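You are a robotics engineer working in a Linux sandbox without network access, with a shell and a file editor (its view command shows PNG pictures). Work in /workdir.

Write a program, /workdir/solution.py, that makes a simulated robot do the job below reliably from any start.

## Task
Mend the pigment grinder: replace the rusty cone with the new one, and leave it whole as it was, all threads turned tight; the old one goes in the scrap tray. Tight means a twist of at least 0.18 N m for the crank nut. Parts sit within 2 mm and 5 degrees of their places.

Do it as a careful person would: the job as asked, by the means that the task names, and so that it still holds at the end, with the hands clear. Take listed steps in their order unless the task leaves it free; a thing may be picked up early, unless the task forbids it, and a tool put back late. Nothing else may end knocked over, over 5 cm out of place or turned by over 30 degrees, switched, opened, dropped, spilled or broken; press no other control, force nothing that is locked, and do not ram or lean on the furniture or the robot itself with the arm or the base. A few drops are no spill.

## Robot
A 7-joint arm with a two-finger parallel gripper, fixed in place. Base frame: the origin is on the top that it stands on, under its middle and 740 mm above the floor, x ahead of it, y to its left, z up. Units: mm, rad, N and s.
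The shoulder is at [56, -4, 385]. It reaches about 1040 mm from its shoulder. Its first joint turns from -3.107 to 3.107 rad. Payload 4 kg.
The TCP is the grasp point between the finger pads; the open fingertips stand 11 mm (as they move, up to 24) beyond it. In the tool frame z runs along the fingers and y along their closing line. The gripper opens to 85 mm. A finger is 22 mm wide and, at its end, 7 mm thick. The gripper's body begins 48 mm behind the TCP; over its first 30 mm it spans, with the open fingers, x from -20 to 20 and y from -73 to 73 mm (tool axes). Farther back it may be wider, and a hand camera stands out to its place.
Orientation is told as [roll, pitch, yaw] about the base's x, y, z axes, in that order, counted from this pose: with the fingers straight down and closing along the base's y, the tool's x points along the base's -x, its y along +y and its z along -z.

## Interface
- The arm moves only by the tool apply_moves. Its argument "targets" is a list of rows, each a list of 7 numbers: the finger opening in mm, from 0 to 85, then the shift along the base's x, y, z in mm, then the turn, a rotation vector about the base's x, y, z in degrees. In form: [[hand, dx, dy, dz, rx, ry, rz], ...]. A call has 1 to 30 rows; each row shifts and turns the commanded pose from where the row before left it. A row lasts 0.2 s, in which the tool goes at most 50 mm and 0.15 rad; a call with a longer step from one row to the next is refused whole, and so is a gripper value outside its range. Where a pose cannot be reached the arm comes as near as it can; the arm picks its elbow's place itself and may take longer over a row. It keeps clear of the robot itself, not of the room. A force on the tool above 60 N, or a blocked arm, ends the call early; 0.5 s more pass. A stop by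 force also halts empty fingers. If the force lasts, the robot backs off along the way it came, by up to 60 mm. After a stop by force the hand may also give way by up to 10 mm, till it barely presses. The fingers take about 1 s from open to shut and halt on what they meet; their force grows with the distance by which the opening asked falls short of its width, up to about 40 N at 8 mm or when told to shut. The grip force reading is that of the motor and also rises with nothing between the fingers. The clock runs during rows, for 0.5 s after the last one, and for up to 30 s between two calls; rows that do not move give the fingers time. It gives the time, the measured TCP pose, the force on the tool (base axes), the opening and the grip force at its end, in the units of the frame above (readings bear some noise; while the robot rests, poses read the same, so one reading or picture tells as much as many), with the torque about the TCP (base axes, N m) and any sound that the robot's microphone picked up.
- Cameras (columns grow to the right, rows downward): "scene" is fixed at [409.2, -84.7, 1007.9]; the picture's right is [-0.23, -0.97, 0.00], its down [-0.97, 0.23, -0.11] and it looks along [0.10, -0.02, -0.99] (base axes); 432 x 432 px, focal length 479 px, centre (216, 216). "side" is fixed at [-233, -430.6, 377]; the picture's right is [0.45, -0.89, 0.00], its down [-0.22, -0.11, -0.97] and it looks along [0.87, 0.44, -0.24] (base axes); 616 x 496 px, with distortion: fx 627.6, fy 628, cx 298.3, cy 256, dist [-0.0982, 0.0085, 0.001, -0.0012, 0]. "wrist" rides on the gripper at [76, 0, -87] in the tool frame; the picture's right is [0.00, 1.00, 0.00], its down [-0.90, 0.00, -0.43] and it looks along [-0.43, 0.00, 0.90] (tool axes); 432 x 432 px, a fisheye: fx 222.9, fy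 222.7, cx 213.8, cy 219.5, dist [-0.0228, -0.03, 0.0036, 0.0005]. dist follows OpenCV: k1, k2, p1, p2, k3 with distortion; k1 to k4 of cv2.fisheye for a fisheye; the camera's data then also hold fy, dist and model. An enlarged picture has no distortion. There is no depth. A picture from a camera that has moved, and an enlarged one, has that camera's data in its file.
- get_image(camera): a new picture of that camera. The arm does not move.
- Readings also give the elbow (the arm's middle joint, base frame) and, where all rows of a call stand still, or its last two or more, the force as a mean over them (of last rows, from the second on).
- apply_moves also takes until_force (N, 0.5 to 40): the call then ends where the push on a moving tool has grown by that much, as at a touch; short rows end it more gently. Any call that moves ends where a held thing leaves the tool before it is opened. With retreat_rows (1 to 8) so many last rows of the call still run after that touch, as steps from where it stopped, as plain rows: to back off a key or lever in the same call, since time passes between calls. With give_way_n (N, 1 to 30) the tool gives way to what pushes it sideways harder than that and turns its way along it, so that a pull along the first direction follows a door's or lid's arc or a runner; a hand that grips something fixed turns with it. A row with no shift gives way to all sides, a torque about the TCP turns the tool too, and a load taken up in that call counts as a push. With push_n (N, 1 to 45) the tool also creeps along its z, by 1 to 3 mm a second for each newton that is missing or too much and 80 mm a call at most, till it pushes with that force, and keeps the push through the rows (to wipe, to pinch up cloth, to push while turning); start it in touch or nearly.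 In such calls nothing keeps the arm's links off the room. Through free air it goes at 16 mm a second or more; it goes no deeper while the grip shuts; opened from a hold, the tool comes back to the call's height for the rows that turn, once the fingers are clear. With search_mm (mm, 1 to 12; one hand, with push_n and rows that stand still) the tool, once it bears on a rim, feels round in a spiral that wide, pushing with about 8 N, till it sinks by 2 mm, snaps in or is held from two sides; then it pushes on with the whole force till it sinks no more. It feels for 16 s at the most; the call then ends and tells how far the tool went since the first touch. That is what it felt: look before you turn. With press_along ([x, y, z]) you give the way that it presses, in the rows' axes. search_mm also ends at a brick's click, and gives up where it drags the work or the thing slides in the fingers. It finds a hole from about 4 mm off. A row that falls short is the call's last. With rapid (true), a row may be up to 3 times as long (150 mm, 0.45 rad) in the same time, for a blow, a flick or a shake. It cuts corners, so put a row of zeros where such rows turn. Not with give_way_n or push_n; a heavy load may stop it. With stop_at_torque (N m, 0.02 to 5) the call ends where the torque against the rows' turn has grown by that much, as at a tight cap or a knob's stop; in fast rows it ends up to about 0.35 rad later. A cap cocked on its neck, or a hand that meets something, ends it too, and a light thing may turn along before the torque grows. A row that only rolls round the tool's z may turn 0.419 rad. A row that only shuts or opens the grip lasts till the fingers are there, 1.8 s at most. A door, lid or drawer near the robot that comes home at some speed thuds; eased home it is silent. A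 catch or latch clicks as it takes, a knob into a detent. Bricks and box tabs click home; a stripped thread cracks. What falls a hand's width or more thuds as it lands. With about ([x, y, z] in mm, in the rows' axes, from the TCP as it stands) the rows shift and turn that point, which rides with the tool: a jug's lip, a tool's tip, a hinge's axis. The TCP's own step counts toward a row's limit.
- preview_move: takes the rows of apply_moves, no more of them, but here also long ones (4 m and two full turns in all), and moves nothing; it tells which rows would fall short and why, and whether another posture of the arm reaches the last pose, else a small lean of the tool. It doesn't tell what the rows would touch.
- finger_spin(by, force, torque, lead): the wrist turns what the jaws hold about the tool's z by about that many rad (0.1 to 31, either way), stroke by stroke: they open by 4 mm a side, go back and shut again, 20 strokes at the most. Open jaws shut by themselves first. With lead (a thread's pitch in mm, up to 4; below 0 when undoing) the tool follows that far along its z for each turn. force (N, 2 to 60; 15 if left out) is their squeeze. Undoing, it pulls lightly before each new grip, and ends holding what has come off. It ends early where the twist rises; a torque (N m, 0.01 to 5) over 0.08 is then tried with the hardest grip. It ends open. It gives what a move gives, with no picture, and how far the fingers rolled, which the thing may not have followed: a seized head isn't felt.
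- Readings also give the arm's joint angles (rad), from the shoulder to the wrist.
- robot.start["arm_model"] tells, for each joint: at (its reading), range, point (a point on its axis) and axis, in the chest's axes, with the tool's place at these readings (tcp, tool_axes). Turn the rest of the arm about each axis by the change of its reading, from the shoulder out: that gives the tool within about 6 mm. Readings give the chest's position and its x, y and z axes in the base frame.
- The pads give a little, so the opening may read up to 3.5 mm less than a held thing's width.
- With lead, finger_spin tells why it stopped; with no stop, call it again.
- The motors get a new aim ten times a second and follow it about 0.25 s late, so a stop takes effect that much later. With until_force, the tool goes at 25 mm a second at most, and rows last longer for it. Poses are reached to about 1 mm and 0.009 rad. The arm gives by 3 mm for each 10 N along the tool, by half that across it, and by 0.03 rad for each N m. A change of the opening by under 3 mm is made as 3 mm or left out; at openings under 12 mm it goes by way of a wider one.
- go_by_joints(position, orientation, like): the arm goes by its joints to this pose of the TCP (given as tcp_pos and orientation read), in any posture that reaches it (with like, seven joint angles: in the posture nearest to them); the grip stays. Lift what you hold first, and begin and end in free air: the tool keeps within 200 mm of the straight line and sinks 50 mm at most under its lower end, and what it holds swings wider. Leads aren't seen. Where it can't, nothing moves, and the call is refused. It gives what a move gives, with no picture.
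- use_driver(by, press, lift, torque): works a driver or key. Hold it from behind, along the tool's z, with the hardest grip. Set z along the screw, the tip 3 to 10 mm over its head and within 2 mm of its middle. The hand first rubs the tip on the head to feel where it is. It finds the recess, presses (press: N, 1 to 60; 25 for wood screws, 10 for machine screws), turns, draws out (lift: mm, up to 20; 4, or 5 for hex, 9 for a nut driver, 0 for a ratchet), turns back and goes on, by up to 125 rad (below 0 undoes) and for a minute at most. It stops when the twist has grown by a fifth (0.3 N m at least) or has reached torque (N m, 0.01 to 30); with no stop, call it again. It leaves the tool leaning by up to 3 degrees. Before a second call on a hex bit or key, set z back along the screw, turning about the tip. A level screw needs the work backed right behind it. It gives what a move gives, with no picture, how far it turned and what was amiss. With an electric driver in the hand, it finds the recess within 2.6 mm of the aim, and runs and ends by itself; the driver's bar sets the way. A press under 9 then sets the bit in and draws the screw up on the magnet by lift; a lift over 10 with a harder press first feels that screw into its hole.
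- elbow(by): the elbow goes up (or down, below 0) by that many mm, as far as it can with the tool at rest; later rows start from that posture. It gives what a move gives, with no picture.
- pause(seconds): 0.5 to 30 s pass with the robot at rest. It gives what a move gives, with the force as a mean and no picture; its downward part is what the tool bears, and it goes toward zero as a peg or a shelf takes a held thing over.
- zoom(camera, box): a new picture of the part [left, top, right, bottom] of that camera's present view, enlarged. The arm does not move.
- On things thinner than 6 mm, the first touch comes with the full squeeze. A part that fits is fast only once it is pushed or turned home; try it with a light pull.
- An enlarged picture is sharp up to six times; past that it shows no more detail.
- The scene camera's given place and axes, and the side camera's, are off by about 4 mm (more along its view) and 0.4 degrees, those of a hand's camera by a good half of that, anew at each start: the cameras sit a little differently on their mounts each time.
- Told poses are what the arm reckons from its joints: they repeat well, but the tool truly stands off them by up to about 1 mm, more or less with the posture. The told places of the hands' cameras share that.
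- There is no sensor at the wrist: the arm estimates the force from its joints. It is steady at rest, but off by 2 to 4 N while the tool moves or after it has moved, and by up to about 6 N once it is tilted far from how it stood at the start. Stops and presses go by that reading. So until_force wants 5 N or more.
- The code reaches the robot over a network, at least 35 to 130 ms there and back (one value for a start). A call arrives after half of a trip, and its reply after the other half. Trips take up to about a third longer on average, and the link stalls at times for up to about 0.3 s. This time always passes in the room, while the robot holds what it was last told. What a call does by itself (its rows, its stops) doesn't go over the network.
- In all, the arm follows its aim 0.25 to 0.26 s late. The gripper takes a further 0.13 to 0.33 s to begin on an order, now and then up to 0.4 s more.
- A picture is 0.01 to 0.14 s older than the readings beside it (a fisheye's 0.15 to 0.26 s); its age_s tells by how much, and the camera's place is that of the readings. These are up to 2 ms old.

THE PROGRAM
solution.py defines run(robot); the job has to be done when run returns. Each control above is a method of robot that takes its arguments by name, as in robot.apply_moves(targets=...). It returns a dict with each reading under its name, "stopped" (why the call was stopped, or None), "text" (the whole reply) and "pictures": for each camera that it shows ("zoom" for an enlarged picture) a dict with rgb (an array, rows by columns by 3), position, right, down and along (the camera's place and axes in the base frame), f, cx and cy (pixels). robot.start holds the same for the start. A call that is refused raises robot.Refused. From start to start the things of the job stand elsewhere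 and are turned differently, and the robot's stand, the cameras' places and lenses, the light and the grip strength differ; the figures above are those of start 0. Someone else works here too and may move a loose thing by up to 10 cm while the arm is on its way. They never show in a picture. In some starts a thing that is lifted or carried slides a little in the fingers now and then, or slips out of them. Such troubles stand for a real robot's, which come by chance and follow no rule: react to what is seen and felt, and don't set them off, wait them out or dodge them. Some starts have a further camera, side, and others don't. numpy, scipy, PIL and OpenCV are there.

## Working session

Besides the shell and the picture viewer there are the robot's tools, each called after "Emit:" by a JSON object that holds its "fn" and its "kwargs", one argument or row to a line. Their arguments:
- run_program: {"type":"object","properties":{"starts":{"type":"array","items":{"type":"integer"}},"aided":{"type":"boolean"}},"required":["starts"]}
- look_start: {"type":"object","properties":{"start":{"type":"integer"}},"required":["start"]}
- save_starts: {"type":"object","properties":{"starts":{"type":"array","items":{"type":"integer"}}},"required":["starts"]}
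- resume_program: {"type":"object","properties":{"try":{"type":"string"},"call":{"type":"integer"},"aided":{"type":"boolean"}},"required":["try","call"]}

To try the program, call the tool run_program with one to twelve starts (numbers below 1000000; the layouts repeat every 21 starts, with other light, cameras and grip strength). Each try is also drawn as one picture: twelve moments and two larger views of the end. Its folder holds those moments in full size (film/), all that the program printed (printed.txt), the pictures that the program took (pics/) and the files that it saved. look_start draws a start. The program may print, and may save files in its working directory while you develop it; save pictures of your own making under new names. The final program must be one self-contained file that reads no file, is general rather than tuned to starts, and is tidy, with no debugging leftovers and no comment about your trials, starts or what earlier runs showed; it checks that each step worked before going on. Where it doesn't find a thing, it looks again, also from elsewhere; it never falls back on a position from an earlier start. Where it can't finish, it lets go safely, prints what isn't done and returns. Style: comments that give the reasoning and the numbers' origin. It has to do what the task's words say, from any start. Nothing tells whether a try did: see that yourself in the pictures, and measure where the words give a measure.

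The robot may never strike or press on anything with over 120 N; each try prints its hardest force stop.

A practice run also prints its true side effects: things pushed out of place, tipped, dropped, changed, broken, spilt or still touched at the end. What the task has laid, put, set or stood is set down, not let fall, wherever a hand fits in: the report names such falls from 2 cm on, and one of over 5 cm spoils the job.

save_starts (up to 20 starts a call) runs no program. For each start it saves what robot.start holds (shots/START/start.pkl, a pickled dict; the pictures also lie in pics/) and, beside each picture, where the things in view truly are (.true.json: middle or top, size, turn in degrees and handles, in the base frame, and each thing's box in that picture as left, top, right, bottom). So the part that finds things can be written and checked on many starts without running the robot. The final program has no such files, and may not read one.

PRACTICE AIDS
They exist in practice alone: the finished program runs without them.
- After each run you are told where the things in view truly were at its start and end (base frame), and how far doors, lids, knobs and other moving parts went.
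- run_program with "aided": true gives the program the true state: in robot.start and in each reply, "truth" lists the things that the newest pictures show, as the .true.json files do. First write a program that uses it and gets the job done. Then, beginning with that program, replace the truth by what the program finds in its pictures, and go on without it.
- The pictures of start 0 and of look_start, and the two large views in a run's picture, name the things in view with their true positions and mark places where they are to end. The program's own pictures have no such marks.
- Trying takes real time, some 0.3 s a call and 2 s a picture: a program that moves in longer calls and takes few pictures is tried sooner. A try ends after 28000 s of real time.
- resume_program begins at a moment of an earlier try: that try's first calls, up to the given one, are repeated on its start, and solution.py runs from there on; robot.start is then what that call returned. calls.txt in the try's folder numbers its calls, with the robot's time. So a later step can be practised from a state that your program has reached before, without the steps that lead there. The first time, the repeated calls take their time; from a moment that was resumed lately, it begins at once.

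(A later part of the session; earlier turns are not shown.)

Emit:
{"fn": "run_program", "kwargs": {
  "starts": [0,8,11],
  "aided": true
}}

```text
start 0: the program ran to its end; ended at 2870 s after 976 calls; force stops 0; side effects: none; picture: runs/050_start0/film.png
truly, at the start (base frame, mm): pigment grinder middle [435.0, -20.0, 65.0], turned -11.0 degrees; new cone middle [213.0, -12.0, 25.0], turned -17.0 degrees; grinder hopper middle [435.0, -20.0, 68.0], turned -11.0 degrees; hopper cover middle [435.0, -20.0, 95.0], turned -11.0 degrees; grinder crank middle [464.0, -25.0, 121.0], turned -11.0 degrees; crank nut middle [435.0, -20.0, 128.0], turned -11.0 degrees; scrap top [736.0, -11.0, 4.0], turned 7.0 degrees; letter r block middle [200.0, -132.0, 12.0], turned -14.0 degrees
truly, at the end (base frame, mm): pigment grinder middle [435.0, -20.0, 65.0], turned -11.0 degrees; new cone middle [454.0, -123.0, 16.0], turned -137.0 degrees; grinder hopper middle [712.0, -140.0, 22.0], turned -13.0 degrees; hopper cover middle [508.0, -154.0, 19.0], turned 48.0 degrees; grinder crank middle [591.0, -39.0, 15.0], turned -4.0 degrees; crank nut middle [517.0, -119.0, 9.0], turned -107.0 degrees; rusty cone middle [735.0, -9.0, 21.0], turned -9.0 degrees; scrap top [736.0, -11.0, 4.0], turned 7.0 degrees; grinder leaflet middle [457.0, 210.0, 133.0], turned 8.0 degrees; spares board middle [213.0, -12.0, 9.0], turned -17.0 degrees; letter r block middle [200.0, -132.0, 12.0], turned -14.0 degrees
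| nut t42 -> t0 | nut t90 -> t0 | nut t180 -> t0 | cov t167 -> t28 | nolay 'NoneType' object has no attribute 'middle' -> t0 | new t109 FAIL the new cone is nowhere to be seen in a way that it can be taken
mishaps: ['rinder leaflet (450.00 181.00 133.00) -1.0', 'the nut had fallen over', "the hand can't get at the nut", 'the nut had fallen over', 'the nut had fallen over', 'the cover had fallen over'] False

start 8: the program ran to its end; ended at 982 s after 484 calls; force stops 0; side effects: none; picture: runs/050_start8/film.png
truly, at the start (base frame, mm): pigment grinder middle [182.0, 524.0, 65.0], turned 91.0 degrees; new cone middle [158.0, 236.0, 25.0], turned 81.0 degrees; grinder hopper middle [182.0, 524.0, 68.0], turned 91.0 degrees; hopper cover middle [182.0, 524.0, 95.0], turned 91.0 degrees; grinder crank middle [181.0, 553.0, 121.0], turned 91.0 degrees; crank nut middle [182.0, 524.0, 128.0], turned 91.0 degrees; scrap top [154.0, 719.0, 4.0], turned 94.0 degrees; etching paper middle [-270.0, 310.0, 110.0], its own corners [[-195.0, 405.0, 110.0], [-345.0, 405.0, 110.0], [-345.0, 215.0, 110.0], [-195.0, 215.0, 110.0]], 100% lying open; grinder leaflet middle [-32.0, 460.0, 133.0], turned 90.0 degrees; etching paper middle [-460.0, 310.0, 110.0], its own corners [[-385.0, 405.0, 110.0], [-535.0, 405.0, 110.0], [-535.0, 215.0, 110.0], [-385.0, 215.0, 110.0]], 100% lying open
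truly, at the end (base frame, mm): pigment grinder middle [182.0, 524.0, 65.0], turned 91.0 degrees; new cone middle [158.0, 236.0, 25.0], turned 81.0 degrees; grinder hopper middle [182.0, 523.0, 68.0], turned -177.0 degrees; hopper cover middle [176.0, 528.0, 134.0], turned -28.0 degrees; grinder crank middle [97.0, 574.0, 11.0], turned -113.0 degrees; crank nut middle [102.0, 339.0, 9.0], turned 93.0 degrees; scrap top [154.0, 719.0, 4.0], turned 94.0 degrees; grinder leaflet middle [-63.0, 465.0, 133.0], turned 102.0 degrees; scrap tray middle [154.0, 719.0, 13.0], turned 94.0 degrees; spares board middle [158.0, 236.0, 9.0], turned 81.0 degrees; letter r block middle [282.0, 200.0, 12.0], turned 76.0 degrees
| nut t0 -> t0 | nut t90 -> t0 | nut t180 -> t0 FAIL the grinder isn't where it was
mishaps: ['rinder leaflet (-33.00 460.00 133.00) 90.0', 'rinder leaflet (-52.00 461.00 133.00) 94.0', 'the nut had fallen over', 'the nut had fallen over', "the grinder isn't where it was", "the grinder isn't where it was"] False

start 11: the program ran to its end; ended at 1703 s after 726 calls; force stops 0; side effects: none; picture: runs/050_start11/film.png
truly, at the start (base frame, mm): pigment grinder middle [334.0, 230.0, 65.0], turned -7.0 degrees; new cone middle [186.0, 140.0, 25.0], turned 49.0 degrees; grinder hopper middle [334.0, 230.0, 68.0], turned -7.0 degrees; hopper cover middle [334.0, 230.0, 95.0], turned -7.0 degrees; grinder crank middle [363.0, 226.0, 121.0], turned -7.0 degrees; crank nut middle [334.0, 230.0, 128.0], turned -7.0 degrees; scrap top [547.0, 465.0, 4.0], turned 34.0 degrees; grinder leaflet middle [227.0, 412.0, 133.0], turned 44.0 degrees; etching paper middle [-42.0, 481.0, 110.0], its own corners [[78.0, 495.0, 110.0], [-28.0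, 601.0, 110.0], [-163.0, 467.0, 110.0], [-57.0, 361.0, 110.0]], 100% lying open; scrap tray middle [547.0, 465.0, 13.0], turned 34.0 degrees; spares board middle [186.0, 140.0, 9.0], turned 49.0 degrees
truly, at the end (base frame, mm): pigment grinder middle [334.0, 230.0, 65.0], turned -7.0 degrees; new cone middle [346.0, 345.0, 16.0], turned 147.0 degrees; grinder hopper middle [407.0, 245.0, 29.0], turned 61.0 degrees; hopper cover middle [454.0, 196.0, 11.0], turned -12.0 degrees; grinder crank middle [349.0, 102.0, 15.0], turned 20.0 degrees; crank nut middle [530.0, 237.0, 9.0], turned 28.0 degrees; rusty cone middle [548.0, 466.0, 21.0], turned -4.0 degrees; scrap top [548.0, 467.0, 4.0], turned 34.0 degrees; letter r block middle [270.0, 13.0, 12.0], turned 31.0 degrees; spares board middle [186.0, 140.0, 9.0], turned 49.0 degrees; grinder leaflet middle [227.0, 412.0, 133.0], turned 44.0 degrees
truly, parts that move: white flat box right side turns from 90 (shut) to 0 (open) degrees: 0 at the start, 0 to 0 on the way, 0 at the end; white flat box right back ear turns from 90 (shut) to 0 (open) degrees: 0 at the start, 0 to 0 on the way, 0 at the end; white flat box right front ear turns from 90 (shut) to 0 (open) degrees: -0 at the start, -0 to -0 on the way, -0 at the end; white flat box right lid wing turns from 90 (shut) to 0 (open) degrees: 0 at the start, 0 to 0 on the way, 0 at the end; watercolour tin lid turns from 0 (shut) to 112 (open) degrees: 112 at the start, 112 to 112 on the way, 112 at the end
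| nut t0 -> t0 | nut t90 -> t0 | nut t180 -> t0 | cov t180 -> t0 | nolay the hopper slipped out of the fingers -> t17 | new t109 FAIL the new cone is nowhere to be seen in a way that it can be taken
mishaps: ['the nut had fallen over', 'the nut had fallen over', 'the cover had fallen over', 'the hopper slipped out of the fingers'] False
```

```bash
cd /workdir && grep -n -E "LAID|!!|> |fallen|measure|leaning_spot|faces" runs/050_start0/log.txt | cut -c1-230 | sed -n 1,200p
```

```text
1:    0 > survey q None
2:    0  > find_grinder <generator object Job.grinder_guesses at 0x7feb2d6ec2a0> q None
6:   42  > find new cone q None
7:   50   measure Part new cone v12 0.74 [212.8 -12.2 7.4] R(0.0,0.0,y0.0) err[-0.2 -0.2 -0.6] ttilt 0 tyaw -17.0
9:   50 > park nut q None
10:   50  > unscrew q None
34:  203 > roll_over nut q (-0.42 0.36 0.87 -0.30)
35:  203  leaning_spot ([645.2 -103.9 0.0] R(0.3,-48.9,y0.1)) 10.20
40:  227 LAID {'name': 'crank nut', 'centre': [653.0, -102.0, 12.0], 'size': [28.0, 28.0, 17.0], 'yaw': 25.0, 'tilt': 42, 'foot_top_z': [-7.0, 31.0]}
41:  227 > find nut q None
42:  249  measure Part nut v24 0.00 [651.2 -102.4 -6.1] R(0.0,0.0,y0.0) err[-1.8 -0.4 -9.6] ttilt 42 tyaw 25.0
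43:  249  measure Over nut v24 0.24 [658.9 -103.3 1.2] R(0.0,0.0,y-0.0) err[5.9 -1.3 -2.3] ttilt 42 tyaw 25.0
44:  284  !! MOVED grinder leaflet (450.00 181.00 133.00) -1.00 -> (457.00 210.00 133.00) 8.00 0
45:  285  measure Part nut v27 0.00 [598.4 133.5 10.6] R(0.0,0.0,y-0.2) err[-54.6 235.5 7.1] ttilt 42 tyaw 25.0
46:  285  measure Over nut v27 0.00 [594.2 121.7 9.3] R(0.0,0.0,y-0.5) err[-58.8 223.7 5.8] ttilt 42 tyaw 25.0
48:  474  fallen  v23 0.66 ([652.4 -102.4 0.0] R(0.0,0.0,y171.0) [-0.0 -0.6 -0.0] 6.96) ((653.00 -102.00 12.00) 42)
49:  491  fallen  v40 0.61 ([652.3 -102.1 0.0] R(0.0,0.0,y175.9) [-0.0 -0.6 -0.0] 6.96) ((653.00 -102.00 12.00) 42)
50:  491  > stand_up nut nut q None
51:  491   > take_fallen nut q None
55:  508   > roll_over nut q (-0.40 0.36 1.10 -0.12)
56:  508    leaning_spot ([519.2 -103.9 0.0] R(-1.6,32.6,y3.3)) 16.10
61:  528   !! Mishap the nut had fallen over
62:  528 > find nut q (-0.48 0.31 1.12 0.01)
63:  542  measure Part nut v42 0.81 [526.3 -102.6 0.8] R(0.0,0.0,y0.0) err[1.3 0.4 0.8] ttilt 0 tyaw 25.0
64:  542  measure Over nut v42 0.39 [523.4 -101.8 1.3] R(3.0,10.0,y-0.1) err[-1.6 1.2 1.3] ttilt 0 tyaw 25.0
73:  558 > grip_leaning nut q (-0.40 0.35 0.82 -0.29)
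74:  558  leaning_spot ([633.2 -109.9 0.0] R(-11.4,-39.1,y-16.2)) -5.37
82:  588 > roll_over nut q (-0.19 0.14 1.23 -0.19)
83:  588  leaning_spot ([501.2 -121.9 0.0] R(-13.0,47.4,y14.7)) 30.14
89:  611 LAID {'name': 'crank nut', 'centre': [497.0, -124.0, 14.0], 'size': [28.0, 28.0, 17.0], 'yaw': 105.0, 'tilt': 90, 'foot_top_z': [-6.0, 34.0]}
90:  611 > find nut q None
91:  632  measure Part nut v50 0.26 [500.0 -124.0 0.7] R(0.0,0.0,y-0.0) err[3.0 -0.0 -4.8] ttilt 90 tyaw 105.0
92:  632  measure Over nut v50 0.24 [496.6 -124.9 3.6] R(0.0,0.0,y-0.0) err[-0.4 -0.9 -1.9] ttilt 90 tyaw 105.0
94:  801  fallen  v49 0.66 ([499.9 -124.0 0.0] R(0.0,0.0,y18.1) [-0.0 -1.3 -0.0] 6.97) ((497.00 -124.00 14.00) 90)
96:  815  fallen  v64 None None ((497.00 -124.00 14.00) 90)
97:  815  fallen  v52 0.50 ([431.6 -64.4 0.0] R(0.0,0.0,y-100.4) [-0.0 -1.3 -0.0] 6.97) ((497.00 -124.00 14.00) 90)
99:  817  fallen  v65 0.50 ([435.6 -59.4 0.0] R(0.0,0.0,y-11.9) [-0.0 -1.3 -0.0] 6.97) ((497.00 -124.00 14.00) 90)
100:  817  > stand_up nut nut q None
101:  817   > take_fallen nut q None
106:  823    !! Mishap the hand can't get at the nut
107:  823 > find nut q (0.75 0.04 1.04 -0.00)
108:  823  > find_on_spindle nut q (0.75 0.04 1.04 -0.00)
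114:  828   measure Part nut v67 0.00 [409.0 3.9 135.0] R(13.8,-16.8,y0.3) err[-88.0 127.9 129.5] ttilt 90 tyaw 105.0
131: 1070  fallen  v69 None None ((497.00 -124.00 14.00) 90)
132: 1070  fallen  v70 None None ((497.00 -124.00 14.00) 90)
133: 1070  fallen  v71 None None ((497.00 -124.00 14.00) 90)
134: 1070  fallen  v72 None None ((497.00 -124.00 14.00) 90)
135: 1070  fallen  v73 None None ((497.00 -124.00 14.00) 90)
136: 1070  fallen  v74 None None ((497.00 -124.00 14.00) 90)
137: 1070  fallen  v75 None None ((497.00 -124.00 14.00) 90)
138: 1070  fallen  v76 None None ((497.00 -124.00 14.00) 90)
139: 1070  fallen  v77 None None ((497.00 -124.00 14.00) 90)
140: 1070  fallen  v78 None None ((497.00 -124.00 14.00) 90)
141: 1070  fallen  v79 None None ((497.00 -124.00 14.00) 90)
142: 1070  fallen  v80 None None ((497.00 -124.00 14.00) 90)
143: 1070  fallen  v81 None None ((497.00 -124.00 14.00) 90)
144: 1070  fallen  v82 None None ((497.00 -124.00 14.00) 90)
145: 1070  fallen  v83 None None ((497.00 -124.00 14.00) 90)
146: 1070  fallen  v84 None None ((497.00 -124.00 14.00) 90)
147: 1070  fallen  v85 None None ((497.00 -124.00 14.00) 90)
148: 1109  measure Part nut v87 0.27 [499.7 -124.3 -0.8] R(0.0,0.0,y-0.0) err[2.7 -0.3 -6.3] ttilt 90 tyaw 105.0
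149: 1109  measure Over nut v87 0.00 [491.9 -121.7 -8.9] R(0.0,0.0,y0.0) err[-5.1 2.3 -14.4] ttilt 90 tyaw 105.0
150: 1139  measure Part nut v90 0.29 [502.7 -121.9 4.6] R(9.2,-7.6,y2.9) err[5.7 2.1 -0.9] ttilt 90 tyaw 105.0
151: 1139  measure Over nut v90 0.25 [501.0 -121.1 9.4] R(21.3,-9.1,y0.4) err[4.0 2.9 3.9] ttilt 90 tyaw 105.0
152: 1178  measure Part nut v94 0.25 [501.1 -123.9 3.1] R(0.0,0.0,y0.8) err[4.1 0.1 -2.4] ttilt 90 tyaw 105.0
153: 1178  measure Over nut v94 0.24 [497.1 -120.9 -1.1] R(6.9,-8.8,y0.1) err[0.1 3.1 -6.6] ttilt 90 tyaw 105.0
155: 1366  fallen  v86 0.61 ([500.8 -123.9 0.0] R(0.0,0.0,y17.7) [-0.0 -1.3 -0.0] 6.97) ((497.00 -124.00 14.00) 90)
157: 1374  fallen  v109 0.75 ([499.3 -122.3 0.0] R(0.0,0.0,y15.6) [-0.0 -1.3 -0.0] 6.97) ((497.00 -124.00 14.00) 90)
158: 1374  > stand_up nut nut q None
159: 1374   > take_fallen nut q None
163: 1390   > grip_leaning nut q (0.99 -0.81 0.99 1.27)
164: 1390    leaning_spot ([597.2 4.1 0.0] R(13.3,-19.4,y34.4)) 33.95
172: 1427   > roll_over nut q (0.97 -0.65 1.30 1.09)
173: 1427    leaning_spot ([501.2 -121.9 0.0] R(-12.3,47.5,y14.6)) 30.09
179: 1448   !! Mishap the nut had fallen over
180: 1448 > find nut q (0.34 -0.25 0.92 0.69)
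181: 1470  measure Part nut v111 0.84 [509.0 -119.4 -0.3] R(0.0,0.0,y0.0) err[-0.0 -0.4 -0.3] ttilt 0 tyaw -120.0
182: 1470  measure Over nut v111 0.41 [506.1 -119.1 0.3] R(0.8,9.5,y-0.3) err[-2.9 -0.1 0.3] ttilt 0 tyaw -120.0
191: 1487 > grip_leaning nut q (0.48 -0.41 0.81 0.12)
192: 1487  leaning_spot ([633.2 -109.9 0.0] R(-11.4,-39.1,y-16.2)) -5.37
200: 1518 > roll_over nut q (0.20 -0.15 1.22 0.01)
201: 1518  leaning_spot ([501.2 -121.9 0.0] R(-12.5,47.8,y14.7)) 30.14
207: 1544 LAID {'name': 'crank nut', 'centre': [499.0, -130.0, 14.0], 'size': [28.0, 28.0, 17.0], 'yaw': -72.0, 'tilt': 90, 'foot_top_z': [-4.0, 31.0]}
208: 1546 fallen  v118 0.66 ([502.4 -128.9 0.0] R(0.0,0.0,y18.0) [-0.0 -1.3 -0.0] 6.97) ((499.00 -130.00 14.00) 90)
209: 1548 fallen  v119 0.75 ([503.1 -129.6 0.0] R(0.0,0.0,y18.4) [-0.0 -1.3 -0.0] 6.97) ((499.00 -130.00 14.00) 90)
210: 1548 > take_fallen nut q None
215: 1565 > grip_leaning nut q (0.35 -0.29 0.79 0.87)
216: 1565  leaning_spot ([597.2 4.1 0.0] R(13.3,-19.4,y34.4)) 33.95
224: 1594 > roll_over nut q (0.32 -0.21 1.14 0.77)
225: 1594  leaning_spot ([501.2 -121.9 0.0] R(-12.4,47.6,y15.0)) 30.49
231: 1617 LAID {'name': 'crank nut', 'centre': [500.0, -121.0, 9.0], 'size': [28.0, 28.0, 17.0], 'yaw': -90.0, 'tilt': 180, 'foot_top_z': [0.0, 17.0]}
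232: 1617 > find nut q None
233: 1626  measure Part nut v122 0.00 [500.5 -121.2 -5.4] R(0.0,0.0,y-0.0) err[0.5 -0.2 -5.9] ttilt 180 tyaw -90.0
234: 1626  measure Over nut v122 0.79 [500.5 -121.2 -0.1] R(0.0,0.0,y-0.0) err[0.5 -0.2 -0.6] ttilt 180 tyaw -90.0
235: 1626  > stand_up nut nut q None
243: 1642   > grip_leaning nut q (0.45 -0.38 0.78 0.10)
244: 1642    leaning_spot ([627.2 -109.9 0.0] R(0.0,-62.5,y0.0)) 10.97
252: 1675   > roll_over nut q (0.21 -0.14 1.20 0.30)
253: 1675    leaning_spot ([501.2 -121.9 0.0] R(-12.3,47.7,y14.7)) 30.12
259: 1696   !! Mishap the nut had fallen over
260: 1696 > find nut q (0.33 -0.25 0.93 0.69)
261: 1717  measure Part nut v129 0.83 [514.2 -119.4 -0.6] R(0.0,0.0,y0.0) err[0.2 -0.4 -0.6] ttilt 0 tyaw -105.0
262: 1717  measure Over nut v129 0.40 [511.2 -118.8 -0.3] R(2.0,10.3,y-0.0) err[-2.8 0.2 -0.3] ttilt 0 tyaw -105.0
263: 1717 > park crank q None
280: 1748 > park cover q None
305: 1789 > find cover q (0.33 -0.35 0.81 0.27)
306: 1811  measure Part cover v150 0.83 [590.9 -122.7 -0.1] R(0.0,0.0,y-0.0) err[-0.1 0.3 -0.1] ttilt 0 tyaw -33.0
307: 1811  measure Over cover v150 0.33 [592.2 -121.6 0.7] R(0.0,0.0,y-0.1) err[1.2 1.4 0.7] ttilt 0 tyaw -33.0
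316: 1831 > grip_leaning cover q (0.34 -0.30 0.94 0.24)
317: 1831  leaning_spot ([693.2 -133.9 0.0] R(-15.8,-54.5,y-16.2)) -4.28
325: 1863 > roll_over cover q (0.13 -0.10 1.38 -0.02)
326: 1863  leaning_spot ([489.2 -145.9 0.0] R(-21.9,44.2,y26.6)) 45.41
329: 1879  !! MOVED hopper cover (491.00 -146.00 26.00) -98.00 -> (507.00 -144.00 13.00) -135.00 167
332: 1889 LAID {'name': 'hopper cover', 'centre': [507.0, -144.0, 13.0], 'size': [56.0, 56.0, 22.0], 'yaw': -135.0, 'tilt': 167, 'foot_top_z': [-6.0, 32.0]}
333: 1889 > find cover q None
334: 1906  measure Part cover v158 0.29 [507.4 -146.4 -2.5] R(0.0,0.0,y0.3) err[0.4 -2.4 -4.5] ttilt 167 tyaw -135.0
335: 1906  measure Over cover v158 0.70 [508.4 -142.1 1.0] R(10.9,-3.2,y0.7) err[1.4 1.9 -1.0] ttilt 167 tyaw -135.0
336: 1906  > stand_up cover cover q None
344: 1924   > grip_leaning cover q (-0.49 0.17 0.80 1.46)
345: 1924    leaning_spot ([687.2 -133.9 0.0] R(-15.0,-51.7,y-16.2)) -4.17
353: 1957   > roll_over cover q (0.05 -0.04 1.37 -0.05)
354: 1957    leaning_spot ([489.2 -145.9 0.0] R(-21.6,44.4,y26.0)) 44.82
357: 1971    !! MOVED hopper cover (486.00 -147.00 29.00) 78.00 -> (508.00 -147.00 20.00) 48.00 28
360: 1978   !! Mishap the cover had fallen over
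361: 1978 > find cover q (0.19 -0.11 1.06 0.81)
362: 1998  measure Part cover v165 0.73 [510.8 -142.0 10.3] R(25.8,-11.8,y1.9) err[2.8 5.0 1.3] ttilt 28 tyaw 48.0
363: 1998  measure Over cover v165 0.46 [512.1 -139.1 2.5] R(23.1,-10.2,y1.9) err[4.1 7.9 -6.5] ttilt 28 tyaw 48.0
364: 1998 > park hopper q None
389: 2043 > grip_leaning hopper q (0.36 -0.24 0.51 0.26)
390: 2043  leaning_spot ([663.2 -151.9 0.0] R(-38.7,12.5,y-107.9)) -93.76
398: 2074 > roll_over hopper q (0.72 -0.55 1.42 -1.35)
399: 2074  leaning_spot ([513.2 16.1 0.0] R(-12.5,47.5,y14.7)) 12.70
403: 2089  !! MOVED grinder hopper (513.00 17.00 42.00) -43.00 -> (519.00 11.00 33.00) -179.00 107
405: 2091  !! MOVED grinder hopper (520.00 10.00 33.00) 173.00 -> (525.00 -37.00 28.00) 104.00 90
406: 2092  !! MOVED grinder hopper (525.00 -37.00 28.00) 104.00 -> (535.00 -76.00 28.00) -78.00 90
407: 2092  !! MOVED hopper cover (508.00 -147.00 20.00) 48.00 -> (507.00 -150.00 20.00) 48.00 28
410: 2097 LAID {'name': 'grinder hopper', 'centre': [535.0, -76.0, 28.0], 'size': [56.0, 56.0, 44.0], 'yaw': -78.0, 'tilt': 90, 'foot_top_z': [-3.0, 59.0]}
411: 2098 fallen  v179 None None ((535.00 -76.00 28.00) 90)
412: 2098 > find hopper q None
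413: 2098  > find_on_spindle hopper q None
414: 2105   measure Part hopper v181 0.00 [445.7 -15.0 35.1] R(6.6,-5.1,y0.0) err[-89.3 61.0 29.1] ttilt 90 tyaw -78.0
416: 2350  fallen  v183 0.81 ([535.0 -75.7 0.0] R(0.0,0.0,y-167.4) [-0.0 -0.8 -0.0] 20.94) ((535.00 -76.00 28.00) 90)
417: 2370  fallen  v197 0.75 ([535.9 -75.8 0.0] R(0.0,0.0,y-168.0) [-0.0 -0.8 -0.0] 20.94) ((535.00 -76.00 28.00) 90)
418: 2370  > stand_up hopper hopper q None
419: 2370   > take_fallen hopper q None
423: 2384    faces_chamfer True v198 [535.9 -75.8 27.9]
424: 2387   > roll_over hopper q (0.31 -0.26 0.82 0.59)
425: 2387    leaning_spot ([657.2 -151.9 0.0] R(-45.5,17.7,y-111.4)) -97.08
428: 2403    !! MOVED grinder hopper (660.00 -147.00 35.00) 78.00 -> (664.00 -131.00 22.00) 82.00 0
431: 2408   !! Mishap the hopper had fallen over
432: 2408 > find hopper q (0.86 -0.67 1.47 -1.43)
433: 2421  measure Part hopper v200 0.70 [663.9 -130.9 -2.1] R(0.0,0.0,y-0.0) err[-0.1 0.1 -2.1] ttilt 0 tyaw 82.0
434: 2421  measure Over hopper v200 0.78 [663.6 -131.9 -2.3] R(0.0,0.0,y0.0) err[-0.4 -0.9 -2.3] ttilt 0 tyaw 82.0
435: 2421  > stand_up hopper hopper q None
443: 2440   > grip_leaning hopper q (0.47 -0.42 1.15 0.26)
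444: 2440    leaning_spot ([663.2 -151.9 0.0] R(-38.8,12.5,y-107.9)) -93.76
448: 2461    !! MOVED grinder hopper (665.00 -152.00 22.00) -14.00 -> (712.00 -135.00 22.00) -14.00 0
450: 2464    !! MOVED grinder hopper (712.00 -135.00 22.00) -14.00 -> (712.00 -140.00 22.00) -13.00 0
453: 2468    !! Mishap the leaning hand can't get at the hopper
454: 2468 > find hopper q (0.82 -0.64 1.47 -1.31)
455: 2480  measure Part hopper v207 0.82 [712.4 -140.2 -0.2] R(0.0,0.0,y-0.0) err[0.4 -0.2 -0.2] ttilt 0 tyaw -13.0
456: 2480  measure Over hopper v207 0.79 [712.4 -140.2 -0.3] R(0.0,0.0,y-0.0) err[0.4 -0.2 -0.3] ttilt 0 tyaw -13.0
457: 2480 > scrap q None
481: 2537 > grip_leaning new cone q (0.56 -0.24 0.74 0.33)
482: 2537  leaning_spot ([561.2 -103.9 0.0] R(0.0,-36.7,y0.0)) 11.72
490: 2570 > roll_over new cone q (0.61 -0.38 1.13 0.52)
491: 2570  leaning_spot ([465.2 -121.9 0.0] R(-2.9,49.0,y3.8)) 20.60
494: 2584  !! MOVED new cone (449.00 -122.00 22.00) -75.00 -> (454.00 -123.00 16.00) -137.00 109
495: 2584  !! MOVED hopper cover (507.00 -151.00 20.00) 47.00 -> (508.00 -154.00 19.00) 48.00 25
499: 2593 LAID {'name': 'new cone', 'centre': [454.0, -123.0, 16.0], 'size': [40.0, 40.0, 34.0], 'yaw': -137.0, 'tilt': 109, 'foot_top_z': [-13.0, 44.0]}
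500: 2593 > find new cone q None
502: 2722  fallen  v223 0.51 ([443.2 -121.9 0.0] R(0.0,0.0,y-11.0) [-0.0 -1.3 -0.0] 12.57) ((454.00 -123.00 16.00) 109)
503: 2732  fallen  v236 None None ((454.00 -123.00 16.00) 109)
504: 2732  fallen  v224 None None ((454.00 -123.00 16.00) 109)
505: 2732  fallen  v225 None None ((454.00 -123.00 16.00) 109)
506: 2732  fallen  v226 None None ((454.00 -123.00 16.00) 109)
507: 2732  fallen  v227 None None ((454.00 -123.00 16.00) 109)
508: 2732  fallen  v228 None None ((454.00 -123.00 16.00) 109)
509: 2732  fallen  v229 None None ((454.00 -123.00 16.00) 109)
510: 2732  fallen  v230 None None ((454.00 -123.00 16.00) 109)
511: 2732  fallen  v231 None None ((454.00 -123.00 16.00) 109)
512: 2732  fallen  v232 None None ((454.00 -123.00 16.00) 109)
513: 2732  fallen  v233 None None ((454.00 -123.00 16.00) 109)
514: 2732  fallen  v234 None None ((454.00 -123.00 16.00) 109)
515: 2732  fallen  v235 None None ((454.00 -123.00 16.00) 109)
517: 2858  fallen  v237 None None ((454.00 -123.00 16.00) 109)
518: 2858  fallen  v238 None None ((454.00 -123.00 16.00) 109)
519: 2858  fallen  v239 None None ((454.00 -123.00 16.00) 109)
520: 2858  fallen  v240 None None ((454.00 -123.00 16.00) 109)
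521: 2858  fallen  v241 None None ((454.00 -123.00 16.00) 109)
522: 2858  fallen  v242 None None ((454.00 -123.00 16.00) 109)
523: 2858  fallen  v243 0.54 ([158.7 1.8 0.0] R(0.0,0.0,y128.7) [-0.0 -1.3 -0.0] 12.57) ((454.00 -123.00 16.00) 109)
524: 2870  fallen  v250 None None ((454.00 -123.00 16.00) 109)
525: 2870  fallen  v244 None None ((454.00 -123.00 16.00) 109)
526: 2870  fallen  v245 None None ((454.00 -123.00 16.00) 109)
527: 2870  fallen  v246 None None ((454.00 -123.00 16.00) 109)
528: 2870  fallen  v247 None None ((454.00 -123.00 16.00) 109)
529: 2870  fallen  v248 None None ((454.00 -123.00 16.00) 109)
530: 2870  fallen  v249 None None ((454.00 -123.00 16.00) 109)
531: 2870  !! Failure the new cone is nowhere to be seen in a way that it can be taken
```

View /workdir/runs/050_start0/film.png

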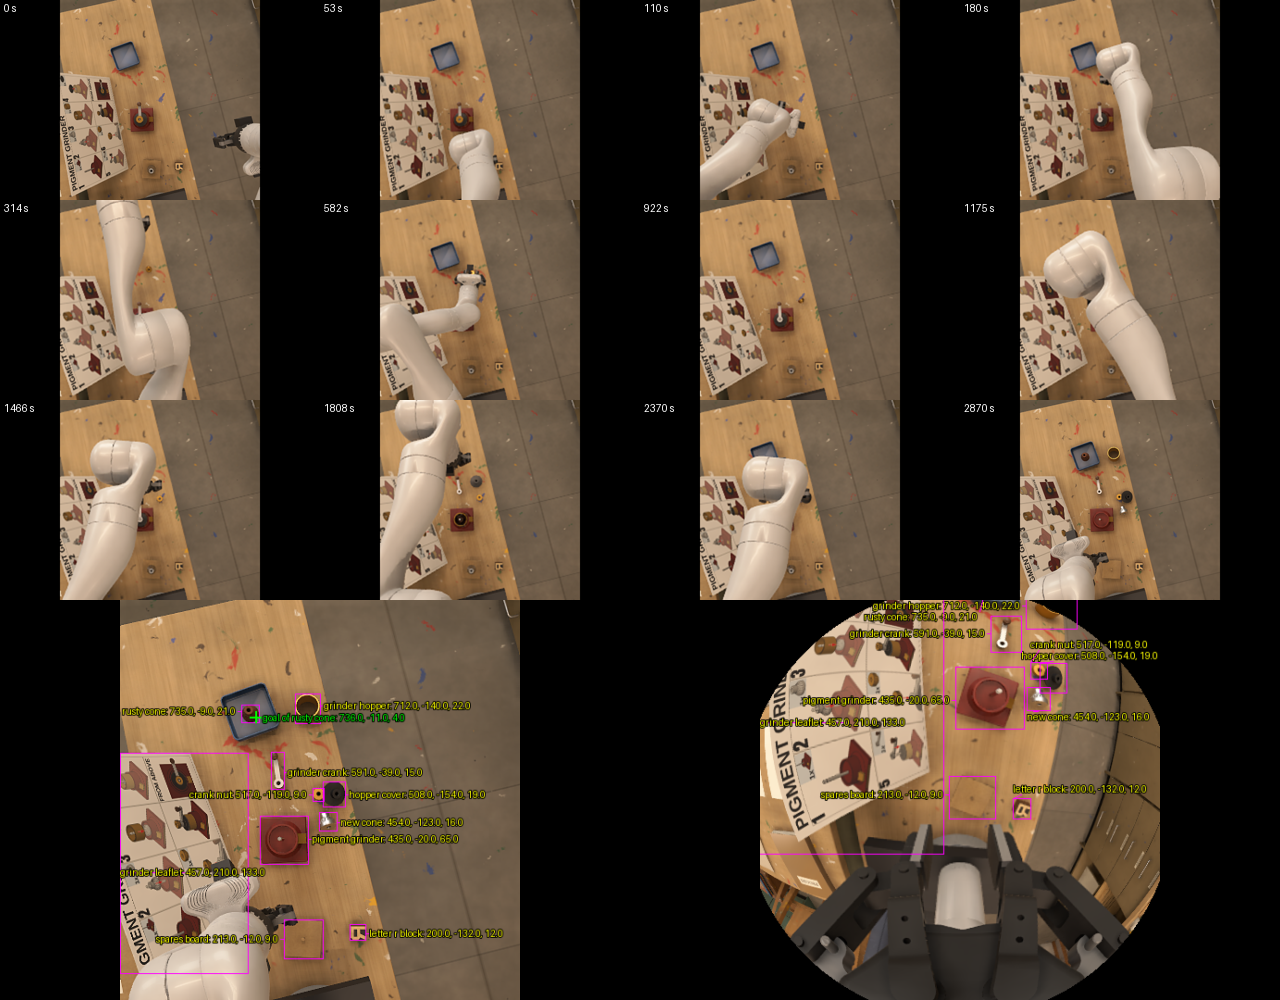

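```bash
cd /workdir && sed -n 40,48p runs/050_start0/log.txt | cut -c1-200; echo; grep -n -E "LAID|!!|> |fallen  v[0-9]+ 0|measure|faces" runs/050_start8/log.txt | cut -c1-200 | sed -n 1,75p
```

```text
  227 LAID {'name': 'crank nut', 'centre': [653.0, -102.0, 12.0], 'size': [28.0, 28.0, 17.0], 'yaw': 25.0, 'tilt': 42, 'foot_top_z': [-7.0, 31.0]}
  227 > find nut q None
  249  measure Part nut v24 0.00 [651.2 -102.4 -6.1] R(0.0,0.0,y0.0) err[-1.8 -0.4 -9.6] ttilt 42 tyaw 25.0
  249  measure Over nut v24 0.24 [658.9 -103.3 1.2] R(0.0,0.0,y-0.0) err[5.9 -1.3 -2.3] ttilt 42 tyaw 25.0
  284  !! MOVED grinder leaflet (450.00 181.00 133.00) -1.00 -> (457.00 210.00 133.00) 8.00 0
  285  measure Part nut v27 0.00 [598.4 133.5 10.6] R(0.0,0.0,y-0.2) err[-54.6 235.5 7.1] ttilt 42 tyaw 25.0
  285  measure Over nut v27 0.00 [594.2 121.7 9.3] R(0.0,0.0,y-0.5) err[-58.8 223.7 5.8] ttilt 42 tyaw 25.0
  474  .c166 24  (-5.30 251.10 340.70) F (2.60 -1.20 0.70) tz 0.08 gap 42.50 out of reach, approached as far as the arm can: row 4 (row 4: the arm would meet the robot's body; short by 6.
  474  fallen  v23 0.66 ([652.4 -102.4 0.0] R(0.0,0.0,y171.0) [-0.0 -0.6 -0.0] 6.96) ((653.00 -102.00 12.00) 42)

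1:    0 > survey q None
2:    0  > find_grinder <generator object Job.grinder_guesses at 0x7f1cf66902a0> q None
6:   38  > find new cone q None
7:   52   measure Part new cone v12 0.70 [158.0 236.6 7.8] R(0.0,0.0,y-0.3) err[-0.0 0.6 -0.2] ttilt 0 tyaw 81.0
9:   52 > park nut q None
10:   52  > unscrew q None
26:  192 !! MOVED crank nut (277.00 626.00 9.00) 104.00 -> (265.00 555.00 9.00) 104.00 0
27:  192 !! MOVED crank nut (265.00 555.00 9.00) 104.00 -> (262.00 538.00 9.00) 104.00 0
29:  194 !! MOVED crank nut (262.00 538.00 9.00) 104.00 -> (261.00 534.00 9.00) 104.00 0
30:  194 > find nut q (-0.48 0.50 1.14 -0.24)
31:  219  measure Part nut v20 0.82 [261.8 534.1 0.1] R(0.0,0.0,y-0.2) err[0.8 0.1 0.1] ttilt 0 tyaw 104.0
32:  219  measure Over nut v20 0.36 [260.0 531.7 0.6] R(-8.4,6.1,y-0.2) err[-1.0 -2.3 0.6] ttilt 0 tyaw 104.0
41:  235 > roll_over nut q (-0.40 0.35 1.02 -0.74)
47:  259 LAID {'name': 'crank nut', 'centre': [95.0, 439.0, 9.0], 'size': [28.0, 28.0, 17.0], 'yaw': -168.0, 'tilt': 0, 'foot_top_z': [0.0, 17.0]}
48:  259 > find nut q None
49:  277  measure Part nut v28 0.68 [95.8 439.1 0.3] R(0.0,0.0,y0.0) err[0.8 0.1 0.3] ttilt 0 tyaw -168.0
50:  277  measure Over nut v28 0.31 [92.9 436.4 0.5] R(-9.1,10.2,y0.1) err[-2.1 -2.6 0.5] ttilt 0 tyaw -168.0
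59:  294 > grip_leaning nut q (-0.20 0.17 0.71 -1.89)
68:  326 > roll_over nut q (-1.04 0.59 1.09 0.38)
73:  343  !! MOVED hopper cover (182.00 523.00 95.00) 91.00 -> (181.00 524.00 112.00) 150.00 1
74:  343  !! MOVED grinder crank (181.00 553.00 120.00) 92.00 -> (86.00 561.00 18.00) -42.00 121
75:  345  !! MOVED hopper cover (181.00 524.00 112.00) 150.00 -> (181.00 524.00 95.00) 153.00 0
76:  345  !! MOVED grinder crank (86.00 561.00 18.00) -42.00 -> (97.00 574.00 11.00) -113.00 84
78:  350 LAID {'name': 'crank nut', 'centre': [95.0, 319.0, 14.0], 'size': [28.0, 28.0, 17.0], 'yaw': -40.0, 'tilt': 90, 'foot_top_z': [-6.0, 33.0]}
79:  350 > find nut q None
80:  373  measure Part nut v36 0.19 [98.0 315.5 -0.4] R(0.0,0.0,y-0.2) err[3.0 -3.5 -5.9] ttilt 90 tyaw -40.0
81:  373  measure Over nut v36 0.19 [98.0 316.1 1.0] R(0.0,0.0,y0.3) err[3.0 -2.9 -4.5] ttilt 90 tyaw -40.0
82:  437  !! MOVED grinder leaflet (-33.00 460.00 133.00) 90.00 -> (-52.00 461.00 133.00) 94.00 0
83:  438  measure Part nut v41 0.00 [11.5 602.2 -11.5] R(0.0,0.0,y0.3) err[-83.5 283.2 -17.0] ttilt 90 tyaw -40.0
84:  438  measure Over nut v41 0.00 [1.2 601.1 -4.4] R(-24.9,28.2,y0.9) err[-93.8 282.1 -9.9] ttilt 90 tyaw -40.0
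85:  506  !! MOVED grinder leaflet (-52.00 461.00 133.00) 94.00 -> (-63.00 465.00 133.00) 102.00 0
86:  508  measure Part nut v46 0.00 [-7.8 592.0 9.8] R(0.0,0.0,y0.9) err[-102.8 273.0 4.3] ttilt 90 tyaw -40.0
87:  508  measure Over nut v46 0.00 [-7.2 591.3 8.7] R(0.0,0.0,y0.3) err[-102.2 272.3 3.2] ttilt 90 tyaw -40.0
88:  557  fallen  v35 0.61 ([98.0 320.4 0.0] R(0.0,0.0,y50.0) [-0.0 -1.3 -0.0] 6.97) ((95.00 319.00 14.00) 90)
89:  570  fallen  v52 0.72 ([97.8 320.2 0.0] R(0.0,0.0,y49.9) [-0.0 -1.3 -0.0] 6.97) ((95.00 319.00 14.00) 90)
90:  570  > stand_up nut nut q None
91:  570   > take_fallen nut q None
95:  586   > grip_leaning nut q (-0.66 0.56 0.60 -1.15)
104:  621   > roll_over nut q (-0.68 0.61 1.62 -1.37)
109:  640    !! MOVED hopper cover (181.00 524.00 95.00) 153.00 -> (181.00 524.00 114.00) -148.00 2
110:  641    !! MOVED hopper cover (181.00 524.00 114.00) -148.00 -> (182.00 523.00 95.00) -150.00 0
112:  643   !! Mishap the nut had fallen over
113:  643 > find nut q (-1.11 0.57 1.03 -1.13)
114:  658  measure Part nut v54 0.65 [97.1 332.1 -2.5] R(0.0,0.0,y0.0) err[0.1 -0.9 -2.5] ttilt 0 tyaw 93.0
115:  658  measure Over nut v54 0.21 [99.6 333.8 6.4] R(0.0,0.0,y-0.1) err[2.6 0.8 6.4] ttilt 0 tyaw 93.0
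124:  677 > grip_leaning nut q (-0.59 0.51 0.60 -2.27)
133:  709 > roll_over nut q (-1.34 0.83 1.27 0.15)
138:  725  !! MOVED grinder hopper (182.00 524.00 68.00) 124.00 -> (182.00 523.00 72.00) 174.00 9
139:  725  !! MOVED hopper cover (182.00 523.00 95.00) -150.00 -> (181.00 524.00 112.00) -81.00 2
140:  727  !! MOVED hopper cover (181.00 524.00 112.00) -81.00 -> (182.00 524.00 108.00) -89.00 2
142:  732 LAID {'name': 'crank nut', 'centre': [88.0, 325.0, 14.0], 'size': [28.0, 28.0, 17.0], 'yaw': 140.0, 'tilt': 90, 'foot_top_z': [-1.0, 29.0]}
143:  733 fallen  v61 0.57 ([90.3 325.9 0.0] R(0.0,0.0,y49.3) [-0.0 -1.3 -0.0] 6.97) ((88.00 325.00 14.00) 90)
144:  735 fallen  v62 0.70 ([90.1 326.1 0.0] R(0.0,0.0,y49.4) [-0.0 -1.3 -0.0] 6.97) ((88.00 325.00 14.00) 90)
145:  735 > take_fallen nut q None
150:  751 > grip_leaning nut q (-0.81 0.69 0.67 -1.31)
159:  780 > roll_over nut q (-0.50 0.45 1.61 -1.32)
164:  799  !! MOVED grinder hopper (182.00 523.00 72.00) 174.00 -> (182.00 524.00 68.00) 177.00 0
165:  799  !! MOVED hopper cover (182.00 524.00 108.00) -89.00 -> (181.00 524.00 123.00) -38.00 3
166:  801  !! MOVED hopper cover (181.00 524.00 123.00) -38.00 -> (176.00 527.00 134.00) -28.00 38
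168:  806 LAID {'name': 'crank nut', 'centre': [94.0, 329.0, 9.0], 'size': [28.0, 28.0, 17.0], 'yaw': 124.0, 'tilt': 180, 'foot_top_z': [0.0, 17.0]}
169:  806 > find nut q None
170:  814  measure Part nut v65 0.00 [93.1 328.9 -7.5] R(0.0,0.0,y-0.6) err[-0.9 -0.1 -8.0] ttilt 180 tyaw 124.0
171:  814  measure Over nut v65 0.70 [94.2 329.2 -0.3] R(0.0,0.0,y-0.3) err[0.2 0.2 -0.8] ttilt 180 tyaw 124.0
172:  814  > stand_up nut nut q None
180:  832   > grip_leaning nut q (-0.37 0.31 0.55 -2.06)
189:  865   > roll_over nut q (-1.13 0.68 1.18 0.10)
194:  881    !! MOVED grinder hopper (182.00 524.00 68.00) 177.00 -> (182.00 528.00 73.00) -178.00 11
195:  883    !! MOVED grinder hopper (182.00 528.00 73.00) -178.00 -> (182.00 523.00 68.00) -177.00 0
197:  885   !! Mishap the nut had fallen over
198:  885 > find nut q (-0.79 0.36 0.95 -0.90)
199:  900  measure Part nut v72 0.72 [101.9 338.4 -0.7] R(0.0,0.0,y-0.0) err[-0.1 -0.6 -0.7] ttilt 0 tyaw 93.0
200:  900  measure Over nut v72 0.28 [101.8 338.4 -0.8] R(0.0,0.0,y0.0) err[-0.2 -0.6 -0.8] ttilt 0 tyaw 93.0
201:  900 > park crank q None
203:  906  > follow_grinder q None
204:  906   > find_grinder ([182.0 523.8 0.0] [182.0 523.8 0.0] [202.6 347.9 0.0] [300.6 559.4 0.0] [179.3 712.5 0.0] [72.9 308.4 0.0] [319.5 381.3 0.0] [309.5 711.3 0.0] [-0.8 737.9 0.0]) q None
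```

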